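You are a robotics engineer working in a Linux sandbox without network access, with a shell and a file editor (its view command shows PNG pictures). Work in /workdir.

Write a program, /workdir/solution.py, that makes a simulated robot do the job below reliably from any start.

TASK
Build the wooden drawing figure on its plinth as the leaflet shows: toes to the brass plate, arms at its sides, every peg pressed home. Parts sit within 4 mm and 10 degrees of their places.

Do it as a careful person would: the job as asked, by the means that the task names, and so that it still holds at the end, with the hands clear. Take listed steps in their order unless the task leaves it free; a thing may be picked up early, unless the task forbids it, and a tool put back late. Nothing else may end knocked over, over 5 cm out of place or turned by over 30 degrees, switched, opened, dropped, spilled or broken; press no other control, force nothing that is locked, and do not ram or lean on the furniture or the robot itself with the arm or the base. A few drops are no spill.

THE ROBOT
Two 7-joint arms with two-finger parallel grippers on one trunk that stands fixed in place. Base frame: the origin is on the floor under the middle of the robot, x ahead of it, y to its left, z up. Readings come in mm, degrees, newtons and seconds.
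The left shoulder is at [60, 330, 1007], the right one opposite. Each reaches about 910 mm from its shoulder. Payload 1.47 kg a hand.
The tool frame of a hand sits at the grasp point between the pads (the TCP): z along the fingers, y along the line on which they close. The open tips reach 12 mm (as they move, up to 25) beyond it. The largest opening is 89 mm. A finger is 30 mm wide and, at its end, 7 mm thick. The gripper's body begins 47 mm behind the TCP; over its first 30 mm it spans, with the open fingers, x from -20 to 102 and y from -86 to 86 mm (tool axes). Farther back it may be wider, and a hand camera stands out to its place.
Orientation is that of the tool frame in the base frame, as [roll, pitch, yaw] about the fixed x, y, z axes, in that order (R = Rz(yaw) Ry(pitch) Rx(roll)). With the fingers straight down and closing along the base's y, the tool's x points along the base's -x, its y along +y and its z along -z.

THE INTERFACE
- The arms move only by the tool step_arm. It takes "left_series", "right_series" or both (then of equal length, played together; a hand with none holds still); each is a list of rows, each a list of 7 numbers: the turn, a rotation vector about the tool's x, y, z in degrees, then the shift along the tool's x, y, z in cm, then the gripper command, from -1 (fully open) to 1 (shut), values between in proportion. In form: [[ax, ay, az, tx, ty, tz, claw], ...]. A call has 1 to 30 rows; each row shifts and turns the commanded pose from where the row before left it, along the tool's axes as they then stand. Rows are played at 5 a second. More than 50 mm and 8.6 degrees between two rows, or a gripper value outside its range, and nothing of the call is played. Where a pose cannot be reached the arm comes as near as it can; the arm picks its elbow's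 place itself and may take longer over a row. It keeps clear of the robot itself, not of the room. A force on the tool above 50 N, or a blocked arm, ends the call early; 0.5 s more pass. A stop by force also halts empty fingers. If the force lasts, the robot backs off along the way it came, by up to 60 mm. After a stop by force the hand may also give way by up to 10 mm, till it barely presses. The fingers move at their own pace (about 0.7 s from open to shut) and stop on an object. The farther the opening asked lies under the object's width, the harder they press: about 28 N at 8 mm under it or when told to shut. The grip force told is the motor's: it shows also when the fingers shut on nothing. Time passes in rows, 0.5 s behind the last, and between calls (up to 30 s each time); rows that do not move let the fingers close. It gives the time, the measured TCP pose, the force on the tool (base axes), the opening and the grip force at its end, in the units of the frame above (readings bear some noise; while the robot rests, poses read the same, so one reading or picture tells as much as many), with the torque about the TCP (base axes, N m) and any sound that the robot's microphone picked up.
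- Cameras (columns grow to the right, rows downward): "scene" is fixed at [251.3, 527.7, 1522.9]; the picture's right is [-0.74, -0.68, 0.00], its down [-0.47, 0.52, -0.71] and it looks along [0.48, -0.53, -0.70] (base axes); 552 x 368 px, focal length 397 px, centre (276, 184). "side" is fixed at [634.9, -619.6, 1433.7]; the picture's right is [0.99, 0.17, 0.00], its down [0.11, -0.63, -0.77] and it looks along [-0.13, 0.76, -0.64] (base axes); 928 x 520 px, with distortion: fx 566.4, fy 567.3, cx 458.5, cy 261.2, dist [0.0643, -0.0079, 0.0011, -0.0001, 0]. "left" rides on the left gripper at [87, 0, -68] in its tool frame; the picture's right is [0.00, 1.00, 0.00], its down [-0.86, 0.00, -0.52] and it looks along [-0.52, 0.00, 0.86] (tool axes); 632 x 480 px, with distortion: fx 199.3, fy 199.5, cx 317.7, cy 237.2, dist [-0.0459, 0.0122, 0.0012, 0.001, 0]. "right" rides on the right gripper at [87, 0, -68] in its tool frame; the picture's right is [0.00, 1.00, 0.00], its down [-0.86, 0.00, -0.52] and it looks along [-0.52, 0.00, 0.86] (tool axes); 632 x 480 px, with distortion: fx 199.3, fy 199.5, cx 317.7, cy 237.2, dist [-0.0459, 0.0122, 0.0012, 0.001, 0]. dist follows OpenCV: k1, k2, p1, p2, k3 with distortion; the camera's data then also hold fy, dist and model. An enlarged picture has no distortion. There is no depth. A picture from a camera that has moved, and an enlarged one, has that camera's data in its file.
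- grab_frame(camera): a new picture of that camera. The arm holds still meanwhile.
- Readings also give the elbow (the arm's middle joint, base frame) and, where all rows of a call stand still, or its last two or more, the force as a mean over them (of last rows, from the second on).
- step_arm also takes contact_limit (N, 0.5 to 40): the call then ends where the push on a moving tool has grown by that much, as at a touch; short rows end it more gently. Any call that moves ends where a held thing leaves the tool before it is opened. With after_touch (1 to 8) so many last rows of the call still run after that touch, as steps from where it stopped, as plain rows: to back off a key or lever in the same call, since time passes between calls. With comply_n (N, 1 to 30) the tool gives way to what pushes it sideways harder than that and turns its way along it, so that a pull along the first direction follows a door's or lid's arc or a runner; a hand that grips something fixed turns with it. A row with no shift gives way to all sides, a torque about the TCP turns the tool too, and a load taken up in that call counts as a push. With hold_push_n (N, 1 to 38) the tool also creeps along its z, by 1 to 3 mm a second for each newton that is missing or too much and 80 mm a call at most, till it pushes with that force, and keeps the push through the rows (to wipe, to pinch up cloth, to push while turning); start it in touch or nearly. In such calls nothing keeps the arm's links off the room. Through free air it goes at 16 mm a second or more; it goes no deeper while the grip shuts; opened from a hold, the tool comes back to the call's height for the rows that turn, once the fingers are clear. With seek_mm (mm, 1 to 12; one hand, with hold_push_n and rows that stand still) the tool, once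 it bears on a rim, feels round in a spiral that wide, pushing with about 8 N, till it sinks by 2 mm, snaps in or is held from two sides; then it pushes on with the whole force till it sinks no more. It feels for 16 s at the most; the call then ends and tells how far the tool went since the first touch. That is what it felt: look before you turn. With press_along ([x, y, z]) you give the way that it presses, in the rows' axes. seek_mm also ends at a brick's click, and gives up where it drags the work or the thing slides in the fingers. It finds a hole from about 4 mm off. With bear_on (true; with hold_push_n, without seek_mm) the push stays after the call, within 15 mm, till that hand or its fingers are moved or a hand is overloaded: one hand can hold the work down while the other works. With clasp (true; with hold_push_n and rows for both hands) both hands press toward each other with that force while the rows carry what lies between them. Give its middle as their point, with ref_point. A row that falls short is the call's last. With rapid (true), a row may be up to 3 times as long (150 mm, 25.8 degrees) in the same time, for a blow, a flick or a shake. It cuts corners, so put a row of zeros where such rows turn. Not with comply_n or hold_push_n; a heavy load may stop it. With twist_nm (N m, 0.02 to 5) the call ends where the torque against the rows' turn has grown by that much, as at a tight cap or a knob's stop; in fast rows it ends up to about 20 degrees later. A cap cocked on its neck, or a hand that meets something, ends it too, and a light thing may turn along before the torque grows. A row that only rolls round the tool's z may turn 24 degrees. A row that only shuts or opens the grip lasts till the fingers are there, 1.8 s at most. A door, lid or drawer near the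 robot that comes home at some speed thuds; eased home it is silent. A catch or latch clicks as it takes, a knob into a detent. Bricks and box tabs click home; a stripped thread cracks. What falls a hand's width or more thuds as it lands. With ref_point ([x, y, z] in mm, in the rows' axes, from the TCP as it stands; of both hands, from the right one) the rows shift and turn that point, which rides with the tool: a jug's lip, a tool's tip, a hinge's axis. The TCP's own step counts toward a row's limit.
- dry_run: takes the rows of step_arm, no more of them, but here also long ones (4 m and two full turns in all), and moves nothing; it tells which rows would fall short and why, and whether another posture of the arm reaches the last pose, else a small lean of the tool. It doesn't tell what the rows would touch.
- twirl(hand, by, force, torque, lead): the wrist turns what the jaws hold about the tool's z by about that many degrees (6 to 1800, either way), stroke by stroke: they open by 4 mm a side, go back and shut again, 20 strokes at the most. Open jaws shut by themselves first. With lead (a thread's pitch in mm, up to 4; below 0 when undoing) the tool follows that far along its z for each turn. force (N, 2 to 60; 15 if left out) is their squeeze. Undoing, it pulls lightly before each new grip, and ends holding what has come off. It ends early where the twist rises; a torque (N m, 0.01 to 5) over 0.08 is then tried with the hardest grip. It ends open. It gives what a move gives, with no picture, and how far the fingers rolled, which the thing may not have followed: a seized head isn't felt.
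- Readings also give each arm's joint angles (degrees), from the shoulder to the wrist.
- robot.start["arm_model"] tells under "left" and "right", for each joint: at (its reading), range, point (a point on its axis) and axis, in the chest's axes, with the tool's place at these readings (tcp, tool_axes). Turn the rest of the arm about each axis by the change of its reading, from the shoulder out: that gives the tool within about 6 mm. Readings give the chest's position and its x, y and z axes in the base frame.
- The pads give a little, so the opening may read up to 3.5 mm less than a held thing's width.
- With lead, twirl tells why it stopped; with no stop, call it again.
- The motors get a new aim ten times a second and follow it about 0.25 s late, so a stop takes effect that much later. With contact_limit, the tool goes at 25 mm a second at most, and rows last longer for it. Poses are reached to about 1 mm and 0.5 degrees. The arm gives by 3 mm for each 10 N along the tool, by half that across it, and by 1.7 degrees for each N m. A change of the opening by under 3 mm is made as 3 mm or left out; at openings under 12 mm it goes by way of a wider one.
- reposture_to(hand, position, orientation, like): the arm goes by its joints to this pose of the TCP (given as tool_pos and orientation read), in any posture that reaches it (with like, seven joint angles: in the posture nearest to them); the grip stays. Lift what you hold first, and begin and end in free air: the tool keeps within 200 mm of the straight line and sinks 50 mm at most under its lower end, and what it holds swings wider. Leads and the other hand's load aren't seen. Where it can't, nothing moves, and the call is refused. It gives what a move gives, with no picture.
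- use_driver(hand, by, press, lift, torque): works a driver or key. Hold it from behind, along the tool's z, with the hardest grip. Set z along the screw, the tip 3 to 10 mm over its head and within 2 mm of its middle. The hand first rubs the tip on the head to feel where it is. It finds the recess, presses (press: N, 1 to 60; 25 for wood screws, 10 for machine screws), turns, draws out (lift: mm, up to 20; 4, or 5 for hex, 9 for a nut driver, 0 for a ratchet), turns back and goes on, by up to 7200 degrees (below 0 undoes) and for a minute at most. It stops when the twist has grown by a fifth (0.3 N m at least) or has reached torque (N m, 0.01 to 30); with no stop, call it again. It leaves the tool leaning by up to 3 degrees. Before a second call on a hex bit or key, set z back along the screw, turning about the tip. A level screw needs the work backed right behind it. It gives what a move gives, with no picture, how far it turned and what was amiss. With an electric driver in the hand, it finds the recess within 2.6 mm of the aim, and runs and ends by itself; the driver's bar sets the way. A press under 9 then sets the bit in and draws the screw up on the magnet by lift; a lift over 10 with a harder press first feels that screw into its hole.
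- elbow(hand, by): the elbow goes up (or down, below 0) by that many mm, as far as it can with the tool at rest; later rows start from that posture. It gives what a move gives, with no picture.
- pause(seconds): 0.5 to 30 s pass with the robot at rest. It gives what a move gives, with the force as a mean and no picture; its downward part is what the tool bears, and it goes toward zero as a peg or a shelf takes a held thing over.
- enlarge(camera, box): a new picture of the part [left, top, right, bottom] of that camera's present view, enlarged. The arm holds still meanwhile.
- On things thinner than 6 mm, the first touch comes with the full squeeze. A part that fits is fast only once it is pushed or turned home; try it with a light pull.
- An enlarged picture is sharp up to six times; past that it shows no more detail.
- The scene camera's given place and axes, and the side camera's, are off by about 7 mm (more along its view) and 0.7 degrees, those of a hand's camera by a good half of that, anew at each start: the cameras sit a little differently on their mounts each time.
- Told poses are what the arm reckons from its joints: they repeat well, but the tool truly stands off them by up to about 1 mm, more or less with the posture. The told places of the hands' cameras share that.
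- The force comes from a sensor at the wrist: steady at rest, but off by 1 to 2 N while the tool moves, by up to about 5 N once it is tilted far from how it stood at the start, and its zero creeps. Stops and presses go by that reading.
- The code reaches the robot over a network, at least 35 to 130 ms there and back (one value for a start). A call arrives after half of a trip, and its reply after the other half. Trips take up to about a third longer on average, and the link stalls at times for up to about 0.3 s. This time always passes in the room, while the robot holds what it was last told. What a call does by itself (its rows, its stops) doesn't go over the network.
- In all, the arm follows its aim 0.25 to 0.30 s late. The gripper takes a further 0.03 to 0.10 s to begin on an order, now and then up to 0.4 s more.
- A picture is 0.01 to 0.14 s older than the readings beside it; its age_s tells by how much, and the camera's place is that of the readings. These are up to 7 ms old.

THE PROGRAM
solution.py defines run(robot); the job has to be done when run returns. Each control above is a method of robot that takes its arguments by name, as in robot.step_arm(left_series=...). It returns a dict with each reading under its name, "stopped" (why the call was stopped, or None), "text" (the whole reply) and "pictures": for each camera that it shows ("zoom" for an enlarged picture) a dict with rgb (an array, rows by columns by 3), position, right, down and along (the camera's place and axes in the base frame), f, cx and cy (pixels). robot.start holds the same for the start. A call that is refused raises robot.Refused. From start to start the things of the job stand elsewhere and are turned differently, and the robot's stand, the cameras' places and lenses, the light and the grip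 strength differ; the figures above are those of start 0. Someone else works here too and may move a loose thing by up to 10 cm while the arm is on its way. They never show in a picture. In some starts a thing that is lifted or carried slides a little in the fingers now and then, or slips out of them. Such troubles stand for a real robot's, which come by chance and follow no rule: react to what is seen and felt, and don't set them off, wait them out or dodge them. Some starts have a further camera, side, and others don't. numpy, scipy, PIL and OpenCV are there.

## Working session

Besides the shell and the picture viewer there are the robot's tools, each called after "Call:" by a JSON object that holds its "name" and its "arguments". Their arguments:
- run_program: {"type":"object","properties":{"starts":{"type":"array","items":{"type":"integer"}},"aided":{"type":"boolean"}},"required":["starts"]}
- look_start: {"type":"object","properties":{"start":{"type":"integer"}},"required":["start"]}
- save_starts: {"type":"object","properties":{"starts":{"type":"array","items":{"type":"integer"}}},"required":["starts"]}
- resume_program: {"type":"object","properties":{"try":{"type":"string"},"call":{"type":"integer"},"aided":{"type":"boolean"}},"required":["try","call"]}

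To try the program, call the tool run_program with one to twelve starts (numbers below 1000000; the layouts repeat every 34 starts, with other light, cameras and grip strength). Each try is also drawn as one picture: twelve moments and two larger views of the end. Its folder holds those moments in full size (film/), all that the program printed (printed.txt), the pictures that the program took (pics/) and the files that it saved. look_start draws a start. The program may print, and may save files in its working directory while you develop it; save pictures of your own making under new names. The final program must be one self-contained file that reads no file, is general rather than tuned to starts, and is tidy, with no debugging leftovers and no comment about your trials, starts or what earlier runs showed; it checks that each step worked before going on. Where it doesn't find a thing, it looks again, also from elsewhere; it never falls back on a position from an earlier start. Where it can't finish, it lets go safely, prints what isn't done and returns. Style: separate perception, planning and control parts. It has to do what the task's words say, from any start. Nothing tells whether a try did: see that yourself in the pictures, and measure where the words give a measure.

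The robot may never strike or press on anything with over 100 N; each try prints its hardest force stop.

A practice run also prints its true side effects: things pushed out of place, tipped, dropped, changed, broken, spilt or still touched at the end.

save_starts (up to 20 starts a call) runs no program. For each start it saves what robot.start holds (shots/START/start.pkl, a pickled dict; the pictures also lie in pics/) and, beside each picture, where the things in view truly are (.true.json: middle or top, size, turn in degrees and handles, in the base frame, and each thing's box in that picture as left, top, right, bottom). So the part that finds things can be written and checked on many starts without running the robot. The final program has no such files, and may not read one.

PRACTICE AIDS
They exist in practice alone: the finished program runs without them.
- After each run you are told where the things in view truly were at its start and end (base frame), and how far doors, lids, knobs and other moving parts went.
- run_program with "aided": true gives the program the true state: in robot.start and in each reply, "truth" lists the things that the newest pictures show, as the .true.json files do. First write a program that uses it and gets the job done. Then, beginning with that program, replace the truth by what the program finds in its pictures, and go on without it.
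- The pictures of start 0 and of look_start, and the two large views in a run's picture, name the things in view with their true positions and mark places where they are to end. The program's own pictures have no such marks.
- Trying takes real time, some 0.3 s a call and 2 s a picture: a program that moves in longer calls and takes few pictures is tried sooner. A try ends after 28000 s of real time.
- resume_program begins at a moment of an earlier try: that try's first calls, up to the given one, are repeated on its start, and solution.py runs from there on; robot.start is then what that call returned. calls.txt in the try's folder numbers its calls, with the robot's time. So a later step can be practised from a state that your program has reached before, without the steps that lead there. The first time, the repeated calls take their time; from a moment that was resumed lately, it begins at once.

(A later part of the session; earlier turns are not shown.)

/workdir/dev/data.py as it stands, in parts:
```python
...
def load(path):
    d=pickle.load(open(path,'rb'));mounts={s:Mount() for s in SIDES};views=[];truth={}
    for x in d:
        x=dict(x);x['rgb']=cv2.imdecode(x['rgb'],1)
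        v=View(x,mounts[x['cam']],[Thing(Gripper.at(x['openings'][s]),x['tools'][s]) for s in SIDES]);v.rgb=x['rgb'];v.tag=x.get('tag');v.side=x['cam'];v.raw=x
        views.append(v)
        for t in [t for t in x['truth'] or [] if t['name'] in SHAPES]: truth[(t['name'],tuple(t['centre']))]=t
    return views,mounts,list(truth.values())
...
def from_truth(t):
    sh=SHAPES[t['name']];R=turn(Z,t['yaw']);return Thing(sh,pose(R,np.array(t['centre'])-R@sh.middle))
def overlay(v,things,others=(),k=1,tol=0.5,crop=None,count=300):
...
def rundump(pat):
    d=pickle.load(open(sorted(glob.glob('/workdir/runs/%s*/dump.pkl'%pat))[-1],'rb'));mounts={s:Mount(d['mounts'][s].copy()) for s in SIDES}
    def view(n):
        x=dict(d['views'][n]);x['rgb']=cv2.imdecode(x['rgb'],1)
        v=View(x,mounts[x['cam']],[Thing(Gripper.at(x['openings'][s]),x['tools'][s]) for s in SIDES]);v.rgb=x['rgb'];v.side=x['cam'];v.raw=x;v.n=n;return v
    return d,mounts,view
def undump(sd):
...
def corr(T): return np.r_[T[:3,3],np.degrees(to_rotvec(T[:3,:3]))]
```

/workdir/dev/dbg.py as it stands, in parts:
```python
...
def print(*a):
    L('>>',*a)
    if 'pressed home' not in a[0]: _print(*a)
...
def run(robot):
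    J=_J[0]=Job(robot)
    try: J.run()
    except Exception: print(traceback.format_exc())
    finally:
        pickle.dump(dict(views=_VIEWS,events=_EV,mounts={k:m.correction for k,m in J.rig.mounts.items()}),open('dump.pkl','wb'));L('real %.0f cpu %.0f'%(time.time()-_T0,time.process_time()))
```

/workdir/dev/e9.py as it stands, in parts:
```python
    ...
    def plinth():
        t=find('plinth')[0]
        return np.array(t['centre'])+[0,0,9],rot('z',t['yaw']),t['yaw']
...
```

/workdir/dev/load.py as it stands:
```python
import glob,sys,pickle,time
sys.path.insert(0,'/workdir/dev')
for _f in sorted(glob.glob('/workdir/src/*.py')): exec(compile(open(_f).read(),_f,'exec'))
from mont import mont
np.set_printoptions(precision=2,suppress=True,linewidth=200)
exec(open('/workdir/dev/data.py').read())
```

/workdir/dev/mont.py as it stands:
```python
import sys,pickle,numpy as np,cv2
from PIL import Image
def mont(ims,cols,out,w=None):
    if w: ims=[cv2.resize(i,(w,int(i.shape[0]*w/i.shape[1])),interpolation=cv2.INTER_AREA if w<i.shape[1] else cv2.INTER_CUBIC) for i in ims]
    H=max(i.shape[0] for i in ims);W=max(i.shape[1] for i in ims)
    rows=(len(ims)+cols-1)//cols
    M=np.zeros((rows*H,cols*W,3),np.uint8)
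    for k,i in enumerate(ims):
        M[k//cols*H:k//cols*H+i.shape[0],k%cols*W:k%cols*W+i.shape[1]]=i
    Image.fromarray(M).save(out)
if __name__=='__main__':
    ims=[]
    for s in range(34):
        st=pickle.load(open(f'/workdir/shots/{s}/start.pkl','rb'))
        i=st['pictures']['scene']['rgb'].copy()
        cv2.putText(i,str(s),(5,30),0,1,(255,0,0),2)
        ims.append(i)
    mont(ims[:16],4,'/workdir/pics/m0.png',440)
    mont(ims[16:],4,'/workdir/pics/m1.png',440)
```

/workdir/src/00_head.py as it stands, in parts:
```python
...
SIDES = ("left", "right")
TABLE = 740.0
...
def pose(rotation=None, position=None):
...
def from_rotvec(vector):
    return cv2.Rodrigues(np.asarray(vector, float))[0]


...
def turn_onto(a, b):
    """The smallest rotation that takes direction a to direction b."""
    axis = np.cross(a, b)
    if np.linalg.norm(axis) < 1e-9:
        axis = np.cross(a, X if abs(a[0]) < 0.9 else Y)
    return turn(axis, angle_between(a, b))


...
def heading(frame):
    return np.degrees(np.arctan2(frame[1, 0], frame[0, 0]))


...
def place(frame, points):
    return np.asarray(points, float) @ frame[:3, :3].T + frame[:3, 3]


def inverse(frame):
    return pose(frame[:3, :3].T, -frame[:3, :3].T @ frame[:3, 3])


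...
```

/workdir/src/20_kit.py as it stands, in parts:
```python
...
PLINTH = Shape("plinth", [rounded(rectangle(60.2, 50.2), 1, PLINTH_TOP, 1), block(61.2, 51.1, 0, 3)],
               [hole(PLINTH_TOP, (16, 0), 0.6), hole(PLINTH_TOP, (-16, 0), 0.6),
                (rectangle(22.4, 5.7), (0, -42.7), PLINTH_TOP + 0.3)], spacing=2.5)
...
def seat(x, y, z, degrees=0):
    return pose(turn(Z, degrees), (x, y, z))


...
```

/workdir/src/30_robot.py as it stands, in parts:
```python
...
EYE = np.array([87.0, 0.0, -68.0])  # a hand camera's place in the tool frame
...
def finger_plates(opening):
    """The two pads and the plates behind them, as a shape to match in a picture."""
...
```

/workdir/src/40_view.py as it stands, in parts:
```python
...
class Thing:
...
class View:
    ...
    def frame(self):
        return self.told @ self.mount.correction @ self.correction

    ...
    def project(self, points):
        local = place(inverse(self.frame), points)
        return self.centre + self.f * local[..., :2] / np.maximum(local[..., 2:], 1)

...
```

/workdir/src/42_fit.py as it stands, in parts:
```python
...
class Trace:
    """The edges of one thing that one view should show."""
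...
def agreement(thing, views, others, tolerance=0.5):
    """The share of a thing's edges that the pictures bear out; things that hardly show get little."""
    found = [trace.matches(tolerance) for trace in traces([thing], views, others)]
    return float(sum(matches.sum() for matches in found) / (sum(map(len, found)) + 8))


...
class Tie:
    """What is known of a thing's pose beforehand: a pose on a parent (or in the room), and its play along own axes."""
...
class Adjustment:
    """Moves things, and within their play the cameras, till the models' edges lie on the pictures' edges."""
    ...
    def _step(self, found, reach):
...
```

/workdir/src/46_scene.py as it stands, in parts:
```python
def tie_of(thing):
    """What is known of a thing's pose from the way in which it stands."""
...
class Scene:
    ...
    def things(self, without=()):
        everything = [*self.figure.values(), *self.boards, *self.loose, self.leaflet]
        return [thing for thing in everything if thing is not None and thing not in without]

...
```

```bash
cd /workdir; cat runs/024_start14/log.txt | head -20; cat > dev/c6.py <<'EOF'
exec(open('/workdir/dev/load.py').read())
d,mounts,view=rundump(sys.argv[1] if len(sys.argv)>1 else '024')
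print({s:corr(m.correction) for s,m in mounts.items()})
sv=[e for e in d['events'] if e[0]=='survey'][0];sc=undump(sv[3])
tr=[t for v in d['views'] for t in (v['truth'] or []) if t['name']=='figure plinth'][-1];print(tr)
P=from_truth(tr);print('plinth est',sc.plinth.pose[:3,3],heading(sc.plinth.pose),'true',P.pose[:3,3],heading(P.pose))
sc.plinth.pose=seat(*P.pose[:2,3],TABLE,heading(P.pose))
class A(Adjustment): ARM_PLAY=np.r_[[5.]*3,np.radians([.02]*3)]
for e in d['events']:
    if e[0]!='cal': continue
    _,n,side,el,roll,q=e;v=view(n)
    a0=agreement(sc.plinth,[v],sc.things(),.6)
    a=A([],[v],sc.things(),loose_views=[v])
    for reach in (6,5,4,3,2,1.5,1,1,.8):
        a._step([Trace(sc.plinth,v,sc.things(),600)],reach)
    c=v.correction[:3,3]
    print(n,side,el,roll,'%.2f->%.2f'%(a0,agreement(sc.plinth,[v],sc.things(),.6)),'cam',c,'world',v.frame[:3,:3]@c,'px',v.project(sc.plinth.pose[:3,3]+18*Z).round(),'f %.0f'%v.f,q.round())
EOF
python3 dev/c6.py
```

```text
  52 surveyed cpu 5 missing [] plinth [609.  -38.3] -165.3 leaflet [832. 180.] -90
 170 real 105 cpu 7
{'left': array([ 2.04,  3.36,  3.65, -0.03, -0.41,  0.2 ]), 'right': array([-3.66, -1.3 , -1.94, -0.05,  0.45, -0.1 ])}
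{'name': 'figure plinth', 'centre': [609.0, -38.0, 749.0], 'size': [122.0, 102.0, 18.0], 'yaw': -165.0, 'tilt': 0, 'foot_top_z': [740.0, 758.0]}
plinth est [608.99 -38.3  738.97] -165.28429627373484 true [609. -38. 740.] -164.99999999983498
10 right 15 180 0.23->0.67 cam [-0.75 -1.5  -3.01] world [-2.14 -2.13 -1.66] px [327. 261.] f 644 [  70.   42.  -50.  146.  -17.  -63. -145.]
11 right 15 240 0.23->0.69 cam [ 0.97 -1.61 -3.39] world [-1.87 -3.12 -1.33] px [321. 261.] f 647 [ 76.  48. -29. 143.  27. -64. 140.]
12 right 45 120 0.32->0.71 cam [-1.57 -0.82 -2.07] world [-2.53 -0.97 -0.28] px [328. 256.] f 644 [ 18.  18.   5. 123.  81.  15. 152.]
13 right 45 180 0.16->0.70 cam [-0.53 -2.33 -2.42] world [-2.52 -2.07 -0.97] px [327. 259.] f 649 [ 65.  21. -35. 122.  48.  12. 141.]
14 right 45 240 0.16->0.70 cam [ 1.11 -1.74 -2.11] world [-1.46 -2.53 -0.44] px [322. 259.] f 647 [ 89.  28. -49. 134.  21.  -6. 123.]
15 right 45 300 0.34->0.70 cam [ 1.84 -0.63 -1.74] world [-0.58 -2.52  0.33] px [318. 255.] f 648 [ 64.  32. -16. 144.  32. -44.  57.]
16 right 75 0 0.57->0.83 cam [ 1.07  0.47 -0.6 ] world [ 0.16 -1.14  0.63] px [320. 253.] f 648 [ 30.  12.  -1. 139.  16.   2. -16.]
17 right 75 60 0.67->0.84 cam [-0.5  -0.09 -0.3 ] world [-0.55  0.15  0.16] px [323. 254.] f 647 [  9.  18.  10. 121.  30.  25. -98.]
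18 right 75 180 0.30->0.80 cam [ 0.08 -2.17 -1.45] world [-2.3  -1.25  0.02] px [324. 257.] f 647 [  -8.   60.   65.   70.  -54.   78. -158.]
19 right 75 240 0.18->0.82 cam [ 1.39 -2.06 -1.06] world [-1.39 -2.3  -0.25] px [323. 257.] f 646 [ 34.  32.   4.  93. -18.  50. 140.]
20 right 75 300 0.32->0.80 cam [ 1.8  -0.64 -0.71] world [-0.25 -2.02  0.17] px [321. 255.] f 648 [ 29.  17.   6. 123. -39.  24. 100.]
21 left 15 120 0.58->0.64 cam [-0.1   0.32 -1.15] world [-1.02  0.58  0.2 ] px [317. 227.] f 647 [  34.   25.   15.  131. -141.   52.  -86.]
22 left 15 180 0.54->0.59 cam [-0.01  0.52 -1.44] world [-1.27  0.73  0.44] px [314. 231.] f 644 [  81.   46.  -52.  139.  -10.  -54. -139.]
23 left 45 60 0.51->0.77 cam [ 0.82  0.62 -1.86] world [-0.99  0.06  1.89] px [312. 227.] f 647 [ 64.  37.  -5. 129.  52. -41.  39.]
24 left 45 120 0.61->0.80 cam [ 0.33  0.96 -1.43] world [-0.82  0.18  1.54] px [315. 227.] f 647 [ 42.  39.  18.  94. 109. -38.  23.]
25 left 45 180 0.57->0.76 cam [-0.55  1.21 -2.71] world [-1.89  0.48  2.31] px [315. 230.] f 649 [ 16.  43.  36.  78. 134. -39.  38.]
26 left 45 240 0.55->0.59 cam [-0.13  0.9  -4.5 ] world [-3.16  1.24  3.09] px [311. 231.] f 647 [-13.  42.  53.  97. 134. -22.  85.]
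27 left 45 300 0.49->0.69 cam [ 0.06  0.69 -3.43] world [-2.25  0.84  2.55] px [311. 229.] f 644 [ 10.  23.  17. 125. 147.  20. 144.]
28 left 75 0 0.52->0.78 cam [ 0.36  0.08 -1.94] world [-0.17 -0.34  1.94] px [310. 230.] f 645 [ 33.  17.  -0. 130. -16.   5.  19.]
29 left 75 60 0.53->0.81 cam [ 0.42  0.7  -1.95] world [-0.32 -0.13  2.08] px [311. 228.] f 646 [ 40.  25.   3. 111. -35.  31. 102.]
30 left 75 120 0.53->0.85 cam [ 0.23  1.15 -1.55] world [-0.19 -0.37  1.9 ] px [313. 227.] f 647 [ 48.  42.  -8.  76.  -9.  57. 138.]
31 left 75 180 0.58->0.80 cam [-0.3   0.67 -1.59] world [-0.41 -0.1   1.7 ] px [313. 228.] f 645 [  11.   65.   58.   50.  -51.   82. -159.]
32 left 75 240 0.54->0.72 cam [-0.48  0.38 -1.82] world [-0.37 -0.27  1.87] px [314. 230.] f 647 [   5.   42.   28.   82.   -8.   53. -122.]
33 left 75 300 0.46->0.76 cam [-0.25 -0.19 -2.15] world [-0.23 -0.58  2.08] px [313. 231.] f 646 [  6.  24.  21. 116.  13.  22. -79.]
```

```bash
cd /workdir; cat > dev/c7.py <<'EOF'
exec(open('/workdir/dev/load.py').read())
d,mounts,view=rundump('024')
sv=[e for e in d['events'] if e[0]=='survey'][0];sc=undump(sv[3])
for t in sc.things()[:3]: print(t.shape.name,t.pose[:3,3],heading(t.pose))
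for t in d['views'][3]['truth']: print(t['name'],t['centre'],t['yaw']) if 'board' in t['name'] else 0
sc.plinth.pose=seat(609,-38,TABLE,-165.2)
cal=[(e,view(e[1])) for e in d['events'] if e[0]=='cal']
for side in SIDES:
  for play in (.05,):
    class A(Adjustment): ARM_PLAY=np.r_[[play]*3,np.radians([.02]*3)];MOUNT_PLAY=np.r_[[30.]*3,np.radians([5]*3)]
    V=[v for e,v in cal if v.side==side];P=Thing(PLINTH,sc.plinth.pose.copy())
    a=A([P],V,sc.things([sc.plinth]),[Tie(P,P.pose.copy(),(3,3,3,.5,.5,.5))],loose_views=V,mounts=[mounts[side]])
    print(side,'before',corr(mounts[side].correction))
    for reach in (6,5,4,3,2,1.5,1,1,.8,.8,.8):
        a._step([Trace(P,v,sc.things([sc.plinth]),600) for v in V],reach)
    print('after',corr(mounts[side].correction),'plinth',corr(P.pose@inverse(pose(sc.plinth.pose[:3,:3]))))
    class B(Adjustment): ARM_PLAY=np.r_[[5.]*3,np.radians([.02]*3)]
    for e,v in cal:
        if v.side!=side: continue
        a0=agreement(P,[v],sc.things([sc.plinth]),.6)
        b=B([],[v],[],loose_views=[v])
        for reach in (2,1.5,1,1,.8): b._step([Trace(P,v,sc.things([sc.plinth]),600)],reach)
        c=v.correction[:3,3];print(*e[1:5],'%.2f->%.2f'%(a0,agreement(P,[v],sc.things([sc.plinth]),.6)),'cam',c,'world',v.frame[:3,:3]@c)
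for n in (8,9):
    v=view(n);F=Thing(finger_plates(v.raw['openings'][v.side]),v.raw['tools'][v.side].copy());p=F.pose.copy()
    a0=agreement(F,[v],[],.4)
    Adjustment([F],[v],[],[Tie(F,p.copy(),(5,5,5,.05,.05,.05))]).run((3,2,1.5,1,.8,.5,.5))
    print(v.side,v.raw['openings'][v.side],a0,agreement(F,[v],[],.4),corr(inverse(p)@F.pose))
EOF
python3 dev/c7.py
```

```text
plinth [608.99 -38.3  738.97] -165.28429627373484
leg board [606.95 183.98 739.06] -93.62529168644771
trunk board [ 627.89 -213.03  739.81] -85.64256426378422
leg board [607.0, 183.0, 748.0] -94.0
left before [ 2.04  3.36  3.65 -0.03 -0.41  0.2 ]
after [ 2.27  4.09  1.82  0.05 -0.52  0.37] plinth [608.77 -37.44 739.93   0.15  -0.05  -0.2 ]
21 left 15 120 0.61->0.63 cam [-0.02 -0.38 -0.11] world [ 0.12  0.31 -0.21]
22 left 15 180 0.60->0.60 cam [ 0.27 -0.   -0.02] world [ 0.12  0.25 -0.  ]
23 left 45 60 0.79->0.77 cam [ 0.28  0.12 -0.08] world [-0.06 -0.22  0.22]
24 left 45 120 0.81->0.80 cam [0.19 0.05 0.06] world [ 0.16 -0.05  0.11]
25 left 45 180 0.76->0.77 cam [-0.2   0.31 -0.34] world [-0.24 -0.09  0.43]
26 left 45 240 0.72->0.73 cam [-0.08  0.13 -0.55] world [-0.36  0.12  0.43]
27 left 45 300 0.70->0.70 cam [-0.1  -0.06 -0.  ] world [ 0.08 -0.05  0.07]
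28 left 75 0 0.78->0.79 cam [-0.01 -0.08  0.26] world [ 0.06 -0.02 -0.27]
29 left 75 60 0.81->0.81 cam [-0.24  0.17 -0.02] world [-0.26  0.14 -0.  ]
30 left 75 120 0.85->0.85 cam [-0.03  0.15  0.13] world [-0.01 -0.19 -0.06]
31 left 75 180 0.81->0.81 cam [-0.01 -0.2   0.1 ] world [-0.11  0.05 -0.19]
32 left 75 240 0.72->0.73 cam [ 0.03 -0.    0.21] world [ 0.09  0.03 -0.19]
33 left 75 300 0.78->0.78 cam [-0.05 -0.19 -0.04] world [ 0.05 -0.19  0.02]
right before [-3.66 -1.3  -1.94 -0.05  0.45 -0.1 ]
after [-3.42 -2.02 -4.11 -0.09  0.45 -0.06] plinth [609.62 -36.91 741.27   0.09  -0.34  -0.14]
10 right 15 180 0.69->0.70 cam [-0.13  0.25 -0.34] world [-0.23 -0.29  0.23]
11 right 15 240 0.67->0.69 cam [-0.12  0.18 -0.84] world [-0.63 -0.53  0.28]
12 right 45 120 0.69->0.69 cam [-0.14  0.14 -0.45] world [-0.34 -0.27  0.24]
13 right 45 180 0.69->0.71 cam [-0.25  0.07 -0.29] world [-0.07 -0.34  0.19]
14 right 45 240 0.71->0.72 cam [-0.46  0.24 -0.55] world [-0.   -0.21  0.72]
15 right 45 300 0.74->0.74 cam [-0.19 -0.14 -0.82] world [-0.11 -0.34  0.78]
16 right 75 0 0.84->0.84 cam [ 0.15 -0.    0.15] world [ 0.07 -0.13 -0.15]
17 right 75 60 0.85->0.86 cam [ 0.11 -0.39  0.43] world [ 0.22  0.3  -0.46]
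18 right 75 180 0.79->0.81 cam [0.35 0.08 0.24] world [-0.01  0.4  -0.15]
19 right 75 240 0.83->0.83 cam [ 0.19 -0.03  0.28] world [-0.13  0.09 -0.31]
20 right 75 300 0.82->0.82 cam [0.02 0.16 0.22] world [-0.17  0.11 -0.18]
left 40.0 0.6358542680331751 0.7758531356052925 [ 0.44 -0.11 -2.01 -0.   -0.    0.01]
right 39.6 0.46168034157354365 0.8201937522544176 [ 1.59  0.22 -1.47 -0.   -0.   -0.02]
```

```bash
cd /workdir; cat > dev/c8.py <<'EOF'
exec(open('/workdir/dev/load.py').read())
d,mounts,view=rundump('024')
good={'left':[2.27,4.09,1.82,0.05,-0.52,0.37],'right':[-3.42,-2.02,-4.11,-0.09,0.45,-0.06]}
for s in SIDES: mounts[s].correction=pose(from_rotvec(np.radians(good[s][3:])),good[s][:3])
ims=[]
for n in (8,9):
    v=view(n);F=Thing(finger_plates(v.raw['openings'][v.side]),v.raw['tools'][v.side].copy())
    ims.append(overlay(v,[F],k=2,crop=(place(F.pose,(0,0,10)),42)))
cv2.imwrite('/tmp/o.png',np.vstack([cv2.resize(i,(1000,1000))[200:800] for i in ims])[...,::-1])
EOF
python3 dev/c8.py
```

```text
(no output)
```

View /tmp/o.png

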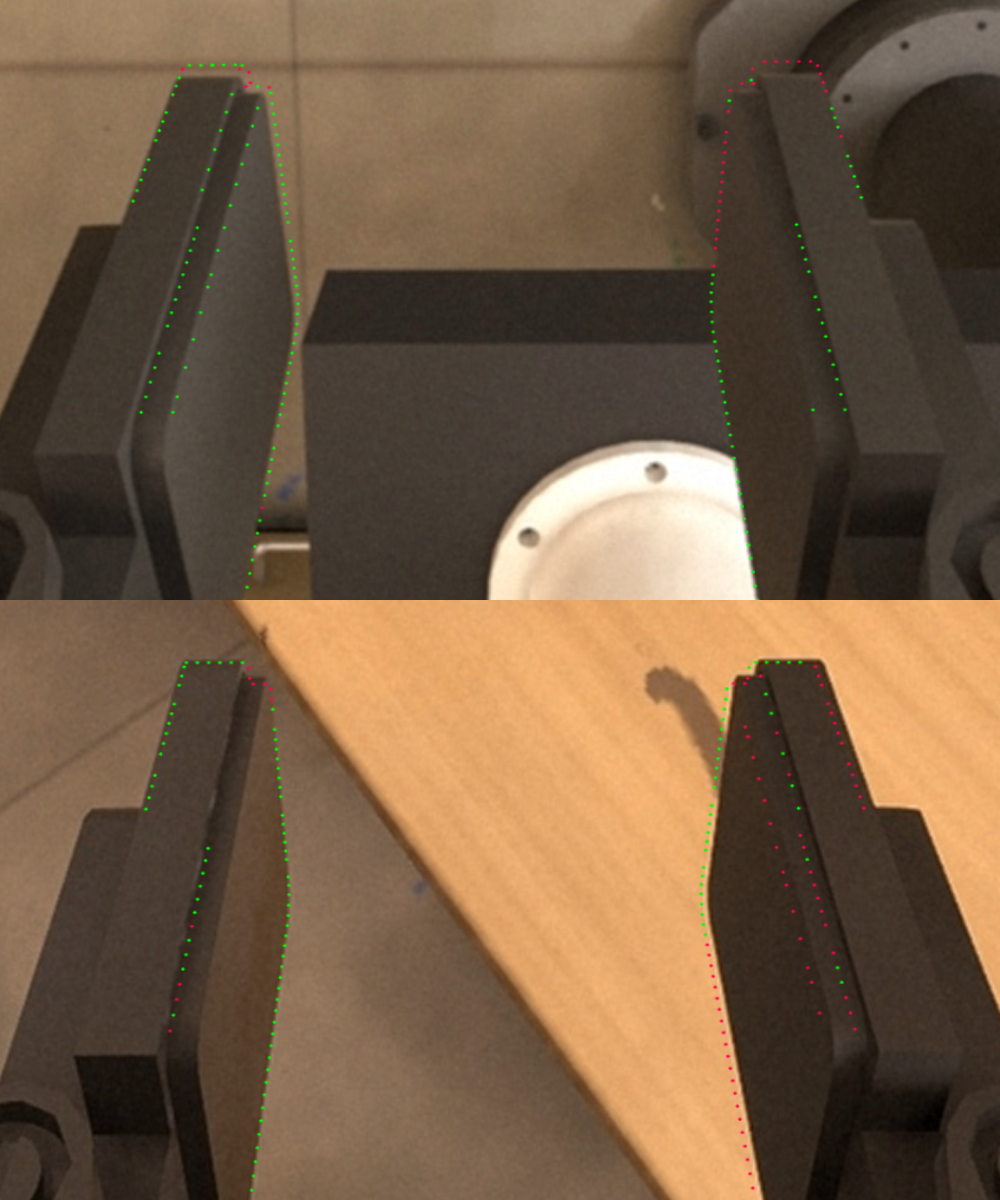

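```bash
cd /workdir; cat > dev/c8.py <<'EOF'
exec(open('/workdir/dev/load.py').read())
good={'left':[2.27,4.09,1.82,0.05,-0.52,0.37],'right':[-3.42,-2.02,-4.11,-0.09,0.45,-0.06]}
for mode in ('none','loose','loose+3','3'):
    d,mounts,view=rundump('024')
    sc=undump([e for e in d['events'] if e[0]=='survey'][0][3])
    V=[view(n) for n in range(8)];things=sc.things();ties=[tie_of(t) for t in things]
    if '3' in mode: V+=[view(n) for n in (12,15,16,24,27,28)]
    FV=[view(n) for n in (8,9)];F=[Thing(finger_plates(v.raw['openings'][v.side]),v.raw['tools'][v.side].copy()) for v in FV]
    ft=[Tie(f,f.pose.copy(),(.7,.7,4,.2,.2,.2),axes=turn_onto(Z,20*Z-EYE)) for f in F]
    for rep in range(2):
        if 'loose' in mode: a=Adjustment(things+F,V,[],ties+ft,loose_views=V,mounts=mounts.values(),fixed=list(zip(F,FV)))
        else: a=Adjustment(things,V,[],ties,loose_views=V,mounts=mounts.values())
        a.run()
        print(mode,[(corr(mounts[s].correction)-good[s]) for s in SIDES],[t.pose[:3,3] for t in things[:3]])
    C=np.linalg.inv(a.matrix);print('  sd',np.sqrt(np.diag(C))[-12:]*([1,1,1,57,57,57]*2))
EOF
python3 dev/c8.py
```

```text
none [array([-0.88, -0.7 ,  1.35, -0.11,  0.15, -0.23]), array([ 0.6 ,  0.36,  1.73,  0.04,  0.04, -0.09])] [array([609.38, -38.23, 739.25]), array([606.96, 184.11, 739.16]), array([ 628.39, -212.93,  740.  ])]
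none [array([-0.77, -0.66,  1.35, -0.12,  0.11, -0.19]), array([ 0.68,  0.28,  1.84, -0.  ,  0.02, -0.08])] [array([609.12, -38.28, 739.09]), array([606.91, 184.14, 739.  ]), array([ 628.05, -213.01,  739.78])]
  sd [0.46 0.45 0.38 0.06 0.06 0.07 0.45 0.45 0.39 0.06 0.05 0.07]
loose [array([-0.79, -0.8 ,  1.36, -0.11,  0.14, -0.2 ]), array([ 0.39,  0.58,  1.74,  0.05,  0.04, -0.05])] [array([609.26, -38.21, 739.25]), array([606.97, 184.12, 739.17]), array([ 628.15, -212.91,  740.  ])]
loose [array([-0.7 , -0.78,  1.34, -0.12,  0.12, -0.13]), array([ 0.61,  0.57,  1.83,  0.01,  0.03, -0.02])] [array([608.81, -38.26, 739.08]), array([606.85, 184.14, 739.01]), array([ 627.55, -213.  ,  739.76])]
  sd [0.38 0.39 0.38 0.06 0.05 0.06 0.36 0.37 0.37 0.06 0.05 0.06]
loose+3 [array([-0.76, -0.45,  1.13, -0.05,  0.14, -0.22]), array([ 0.32,  0.52,  1.75,  0.09,  0.  , -0.05])] [array([609.41, -37.65, 739.25]), array([607.01, 184.66, 739.36]), array([ 628.23, -212.65,  740.25])]
loose+3 [array([-0.85, -0.04,  1.  ,  0.03,  0.14, -0.25]), array([ 0.25,  0.39,  1.38,  0.09,  0.02, -0.08])] [array([609.51, -37.38, 739.41]), array([607.06, 185.08, 739.65]), array([ 628.39, -212.45,  740.39])]
  sd [0.29 0.3  0.29 0.05 0.05 0.05 0.27 0.28 0.29 0.05 0.04 0.05]
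3 [array([-0.82, -0.35,  1.12, -0.05,  0.15, -0.24]), array([ 0.43,  0.38,  1.74,  0.09,  0.  , -0.09])] [array([609.44, -37.64, 739.24]), array([606.95, 184.68, 739.36]), array([ 628.35, -212.63,  740.25])]
3 [array([-0.91,  0.1 ,  0.98,  0.02,  0.15, -0.28]), array([ 0.29,  0.23,  1.4 ,  0.09,  0.02, -0.12])] [array([609.56, -37.35, 739.41]), array([606.98, 185.11, 739.64]), array([ 628.55, -212.42,  740.39])]
  sd [0.32 0.32 0.3  0.05 0.05 0.06 0.31 0.32 0.3  0.05 0.04 0.06]
```

```bash
cd /workdir; cat > dev/c9.py <<'EOF'
exec(open('/workdir/dev/load.py').read())
good={'left':[2.27,4.09,1.82,0.05,-0.52,0.37],'right':[-3.42,-2.02,-4.11,-0.09,0.45,-0.06]}
class A(Adjustment): ARM_PLAY=np.r_[[.3]*3,np.radians([.04]*3)]
for side in SIDES:
  for k in (.985,.99,.995,1,1.005,1.01):
    d,mounts,view=rundump('024')
    sc=undump([e for e in d['events'] if e[0]=='survey'][0][3])
    V=[view(n) for n in list(range(8))+list(range(10,34))];V=[v for v in V if v.side==side]
    for v in V: v.f*=k
    things=sc.things()[:-1];ties=[tie_of(t) for t in things]
    for t in ties[:3]: t.play=(30,30,3,.3,.3,20)
    for rep in range(2): A(things,V,[],ties,loose_views=V,mounts=[mounts[side]]).run()
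    C=np.array([corr(v.correction) for v in V])
    print(side,k,corr(mounts[side].correction)-good[side],'z',np.array([t.pose[2,3] for t in things[:3]]),'rms',np.sqrt((C**2).mean(0)),'ag %.3f %.3f'%(np.mean([agreement(t,V[:4],things,.4) for t in things]),agreement(things[0],V[4:],things,.4)))
EOF
python3 dev/c9.py
```

```text
left 0.985 [ 0.19 -0.79  3.15 -0.16 -0.07 -0.03] z [739.55 741.29 739.52] rms [0.17 0.31 0.45 0.03 0.03 0.02] ag 0.563 0.774
left 0.99 [ 0.24 -0.57  2.27 -0.11 -0.12  0.02] z [739.6  740.51 739.68] rms [0.2  0.28 0.36 0.03 0.03 0.02] ag 0.674 0.773
left 0.995 [ 0.13 -0.27  1.32 -0.04 -0.09  0.02] z [739.66 740.25 739.7 ] rms [0.22 0.25 0.23 0.02 0.03 0.02] ag 0.677 0.780
left 1 [ 0.07  0.01  0.38  0.03 -0.07  0.02] z [739.71 740.02 739.71] rms [0.23 0.25 0.13 0.02 0.02 0.02] ag 0.680 0.782
left 1.005 [-0.06  0.27 -0.57  0.09 -0.03  0.01] z [739.75 739.82 739.71] rms [0.24 0.26 0.15 0.02 0.02 0.02] ag 0.679 0.778
left 1.01 [-0.14  0.54 -1.53  0.15 -0.    0.01] z [739.81 739.64 739.73] rms [0.25 0.29 0.26 0.02 0.02 0.03] ag 0.671 0.776
right 0.985 [-0.57 -0.09  4.1   0.07  0.15 -0.02] z [740.18 738.46 741.58] rms [0.27 0.31 0.47 0.04 0.01 0.03] ag 0.589 0.717
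right 0.99 [-0.78 -0.15  2.93  0.05  0.19 -0.02] z [740.23 741.11 741.54] rms [0.26 0.24 0.41 0.03 0.02 0.02] ag 0.691 0.716
right 0.995 [-0.57  0.15  1.82  0.12  0.14 -0.03] z [740.33 741.18 741.63] rms [0.23 0.22 0.37 0.02 0.02 0.01] ag 0.715 0.722
right 1 [-0.35  0.48  0.83  0.19  0.1  -0.06] z [740.31 741.18 741.57] rms [0.21 0.23 0.42 0.02 0.02 0.01] ag 0.714 0.723
right 1.005 [-0.18  0.88  0.06  0.3   0.06 -0.08] z [740.22 741.11 741.34] rms [0.22 0.29 0.5  0.02 0.03 0.02] ag 0.710 0.698
right 1.01 [-0.08  1.22 -0.86  0.38  0.03 -0.09] z [740.22 741.05 741.26] rms [0.22 0.33 0.57 0.03 0.03 0.02] ag 0.691 0.693
```

```bash
cd /workdir; sed -i 's/things=sc.things();/things=sc.things()[:-1];/' dev/c8.py; python3 dev/c8.py
```

```text
none [array([-0.49,  0.02,  0.34,  0.02, -0.  , -0.21]), array([ 0.36,  0.76,  1.57,  0.15,  0.04, -0.04])] [array([609.9 , -37.75, 739.76]), array([607.63, 184.74, 739.99]), array([ 628.71, -212.53,  740.28])]
none [array([-0.52,  0.03,  0.32,  0.01,  0.  , -0.2 ]), array([ 0.4 ,  0.8 ,  1.57,  0.14,  0.03, -0.03])] [array([609.81, -37.78, 739.8 ]), array([607.59, 184.74, 739.98]), array([ 628.58, -212.59,  740.26])]
  sd [0.47 0.46 0.39 0.06 0.06 0.07 0.46 0.46 0.39 0.06 0.06 0.07]
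loose [array([-0.45, -0.27,  0.39,  0.02,  0.  , -0.17]), array([ 0.25,  0.93,  1.57,  0.15,  0.04, -0.  ])] [array([609.84, -37.76, 739.76]), array([607.72, 184.71, 740.  ]), array([ 628.52, -212.54,  740.27])]
loose [array([-0.48, -0.27,  0.35,  0.01,  0.01, -0.14]), array([0.41, 1.01, 1.57, 0.15, 0.04, 0.03])] [array([609.64, -37.8 , 739.8 ]), array([607.65, 184.71, 739.99]), array([ 628.23, -212.61,  740.24])]
  sd [0.39 0.4  0.39 0.06 0.06 0.06 0.36 0.37 0.38 0.06 0.05 0.06]
loose+3 [array([-0.4 , -0.12,  0.52,  0.03,  0.02, -0.13]), array([0.2 , 0.98, 1.68, 0.17, 0.01, 0.02])] [array([609.43, -37.51, 739.6 ]), array([607.44, 184.94, 740.01]), array([ 627.97, -212.58,  740.42])]
loose+3 [array([-0.42, -0.11,  0.49,  0.02,  0.02, -0.16]), array([0.31, 0.62, 1.29, 0.12, 0.02, 0.01])] [array([609.5 , -37.34, 739.63]), array([607.42, 185.15, 740.03]), array([ 628.07, -212.45,  740.45])]
  sd [0.3  0.3  0.3  0.05 0.05 0.05 0.27 0.29 0.29 0.05 0.04 0.05]
3 [array([-0.41,  0.03,  0.5 ,  0.03,  0.02, -0.16]), array([ 0.17,  0.89,  1.68,  0.17,  0.01, -0.01])] [array([609.48, -37.51, 739.61]), array([607.36, 184.95, 740.  ]), array([ 628.13, -212.58,  740.43])]
3 [array([-0.44,  0.07,  0.49,  0.03,  0.02, -0.2 ]), array([ 0.19,  0.46,  1.31,  0.11,  0.01, -0.04])] [array([609.61, -37.33, 739.63]), array([607.34, 185.17, 740.02]), array([ 628.35, -212.45,  740.46])]
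  sd [0.33 0.33 0.3  0.05 0.05 0.06 0.32 0.33 0.3  0.05 0.05 0.06]
```

```bash
cd /workdir; cat runs/023_start14/log.txt | cut -c1-260; grep -n -i "refus\|no way" runs/023_start14/calls.txt | cut -c1-400; ls runs/023_start14
```

```text
  52 surveyed cpu 8 missing [] plinth [608.9 -38.4] -165.3 leaflet [832. 180.] -90
  52 PLAN foot lean 1 [551. 228. 763.] left direct cost 2.70 w 16.10 open 32.10 tilt 15 cpu 1
  68 recheck foot 0.76 [ 0.4 -0.4  0.2] [0.4 0.  0.5] v 10
  74 creep left [ 0.3 -1.   0.5] F [-0.2 -0.3  0. ] 
  75 shut left 17.20
  78 held foot 0.78 [-1.  -0.7 -0. ] [ 3.  -0.3 -0.5] v [11]
  78 placing ('left', 1.6, array([ 0. , -0.3, -1. ]))
  84 creep left [ 0.9  1.5 -0.1] F [-0.1  0.   0. ] 
  91 held foot 0.66 [ 1.6 -0.4 -1.7] [ 1.2 -1.8 -0.2] v [12, 13]
  91 figure [-0.2  0.6 -0.2] [-0.1 -0.  -0.1] ['0.50', '0.76'] dev [-0.2  0.6 -0.2] [-0.1 -0.  -0.1] v [12, 13] cam [-0.8 -1.1  1. ]
  93 creep left [ 0.3 -0.2 -0.5] F [0.1 0.4 0. ] 
  93 held foot 0.70 [ 1.   0.6 -1.6] [-0.1 -1.  -0.3] v [14, 15]
  93 figure [ 0.1 -0.1  0.2] [-0. -0.  0.] ['0.38', '0.71'] dev [ 0.1 -0.1  0.2] [-0. -0.  0.] v [14, 15] cam [-0.8 -0.4  0.1]
  97 creep left [ 0.  -0.4  1.6] F [ 1.3 -1.6  1.6] 
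 101    ! step_arm heard: snap 
 102 press True 6.2:6 6.0:10 5.9:14 4.4:16* 4.4:1 lat 2.7 [ 0.3 -0.6]
 105 figure [-3.1  6.3  3.5] [0.5 0.3 1.3] ['0.51', '0.48'] dev [ 0.1  0.1 -0.6] [0.6 0.3 1.2] v [16] cam [0. 0. 0.]
 105 >> right foot: pressed home
 105 PLAN foot lean 1 [546. 148. 763.] left direct cost 4.12 w 16.10 open 32.10 tilt 45 cpu 0
 119 recheck foot 0.80 [ 0.1 -0.1  1.1] [0.6 0.8 0.2] v 17
 124 creep left [ 0.4 -1.2 -1.2] F [ 0.2 -0.7  0.7] 
 125 shut left 14.10
 128 held foot 0.70 [-2.2 -0.2 -0.8] [ 1.  -3.3 -0.1] v [18]
 128 placing ('left', 1.6, array([ 0.2, -0.7, -0.7]))
 131 >> foot: the left arm refused a posture: it found no way there; nothing moved
 131 LAY
 138 creep left [ 0.3 -0.9 -0.2] F [ 0.2  0.1 -0.6] 
 153   match foot 0.78 [593. 346. 756.] [587. 346. 752.] lean 16 [19, 20]
 153 PLAN foot lean 16 [587. 346. 752.] left direct cost 4.69 w 16.10 open 32.10 tilt 16 cpu 0
 158 recheck foot 0.74 [-0.   0.3 -0.3] [0.4 0.3 0.8] v 21
 162 creep left [ 0.4 -0.5  0.1] F [0.5 0.  0.2] 
 163 shut left 13.60
 166 held foot 0.64 [-0.5  0.4  0.1] [-1.3 -1.6  2.1] v [22]
 166 placing ('left', 1.6, array([-0., -0., -1.]))
 174 creep left [-1.1 -0.1  0.2] F [ 0.3  0.  -0.1] 
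 181 held foot 0.48 [ 0.1  0.  -0.4] [-0.3  0.2 -1.1] v [23, 24]
 181 figure [-0.1 -0.5  0.9] [-3.1 -0.2 10.8] ['0.16', '0.18', '0.51'] dev [ 0.1  0.7 -0.7] [-2.6  0.1  9.3] v [23, 24] cam [ 2.4 -0.5  0.1]
 181 >> foot: the figure is not where it was seen
 183 LAY
 202 creep left [-0.4 -1.5  0.3] F [ 0.2 -0.2 -0.5] stopped in row 8 (left hand): the force on the tool changed by as much as was asked; the commanded pose now lies on the row's line, as far along as the tool got
 266   match foot 0.27 [ 480. -540.  779.] [ 488. -531.  779.] lean 117 [33, 34]
 276   match foot 0.22 [ 472. -553.  765.] [ 469. -543.  758.] lean 120 [35, 36]
 289   match foot 0.80 [583. 348. 747.] [584. 347. 748.] lean 94 [37, 38]
 289 surveyed cpu 8 missing [] plinth [609.  -38.2] -165.3 leaflet [832. 180.] -90
 289 PLAN foot lean 94 [584. 347. 748.] left HANDOVER cost 13.93 w 8.30 open 24.30 tilt 5 cpu 0
 298 recheck foot 0.77 [-0.2 -0.   0.1] [-2.2 -2.2  0.5] v 39
 302 creep left [-1.  -0.7 -0.6] F [-0.1  0.2  0.5] 
 303 shut left 8.40
 306 held foot 0.60 [-0.6  0.1 -0.6] [ 0.4 -0.6 -0.1] v [40]
 306 placing None
 306 >> foot: it can't be placed from this grip
 306 LAY
 310 creep left [-0.   1.   0.5] F [-0.1  0.   0. ] 
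 316 >> Not done: left foot, left shin, right shin, left thigh, right thigh, pelvis, waist ball, chest, neck, left arm, right arm, head.
 316 real 189 cpu 29
calls.txt
dump.pkl
film
film.png
log.txt
ov
pics
printed.txt
solution.py
```

```bash
cd /workdir; awk '{print}' runs/023_start14/calls.txt | sed -n '70,112p' | cut -c1-200
```

```text
70 104.8 s enlarge
71 106.8 s step_arm
72 107.8 s step_arm
73 109.5 s reposture_to
74 111.0 s reposture_to
75 112.7 s reposture_to
76 114.5 s reposture_to
77 116.2 s reposture_to
78 118.0 s reposture_to
79 118.9 s step_arm
80 118.9 s enlarge
81 120.0 s step_arm
82 124.2 s step_arm
83 125.4 s step_arm
84 127.1 s step_arm
85 128.5 s step_arm
86 128.8 s enlarge
87 131.2 s reposture_to
88 133.6 s reposture_to
89 135.5 s reposture_to
90 137.7 s step_arm
91 138.7 s step_arm
92 139.7 s step_arm
93 141.0 s step_arm
94 142.2 s reposture_to
95 144.1 s reposture_to
96 146.1 s reposture_to
97 147.2 s reposture_to
98 148.0 s step_arm
99 148.1 s enlarge
100 150.3 s reposture_to
101 152.4 s reposture_to
102 153.2 s step_arm
103 153.2 s enlarge
104 155.4 s step_arm
105 157.3 s reposture_to
106 158.1 s step_arm
107 158.1 s enlarge
108 159.2 s step_arm
109 162.2 s step_arm
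110 163.4 s step_arm
111 165.0 s step_arm
112 166.0 s step_arm
```

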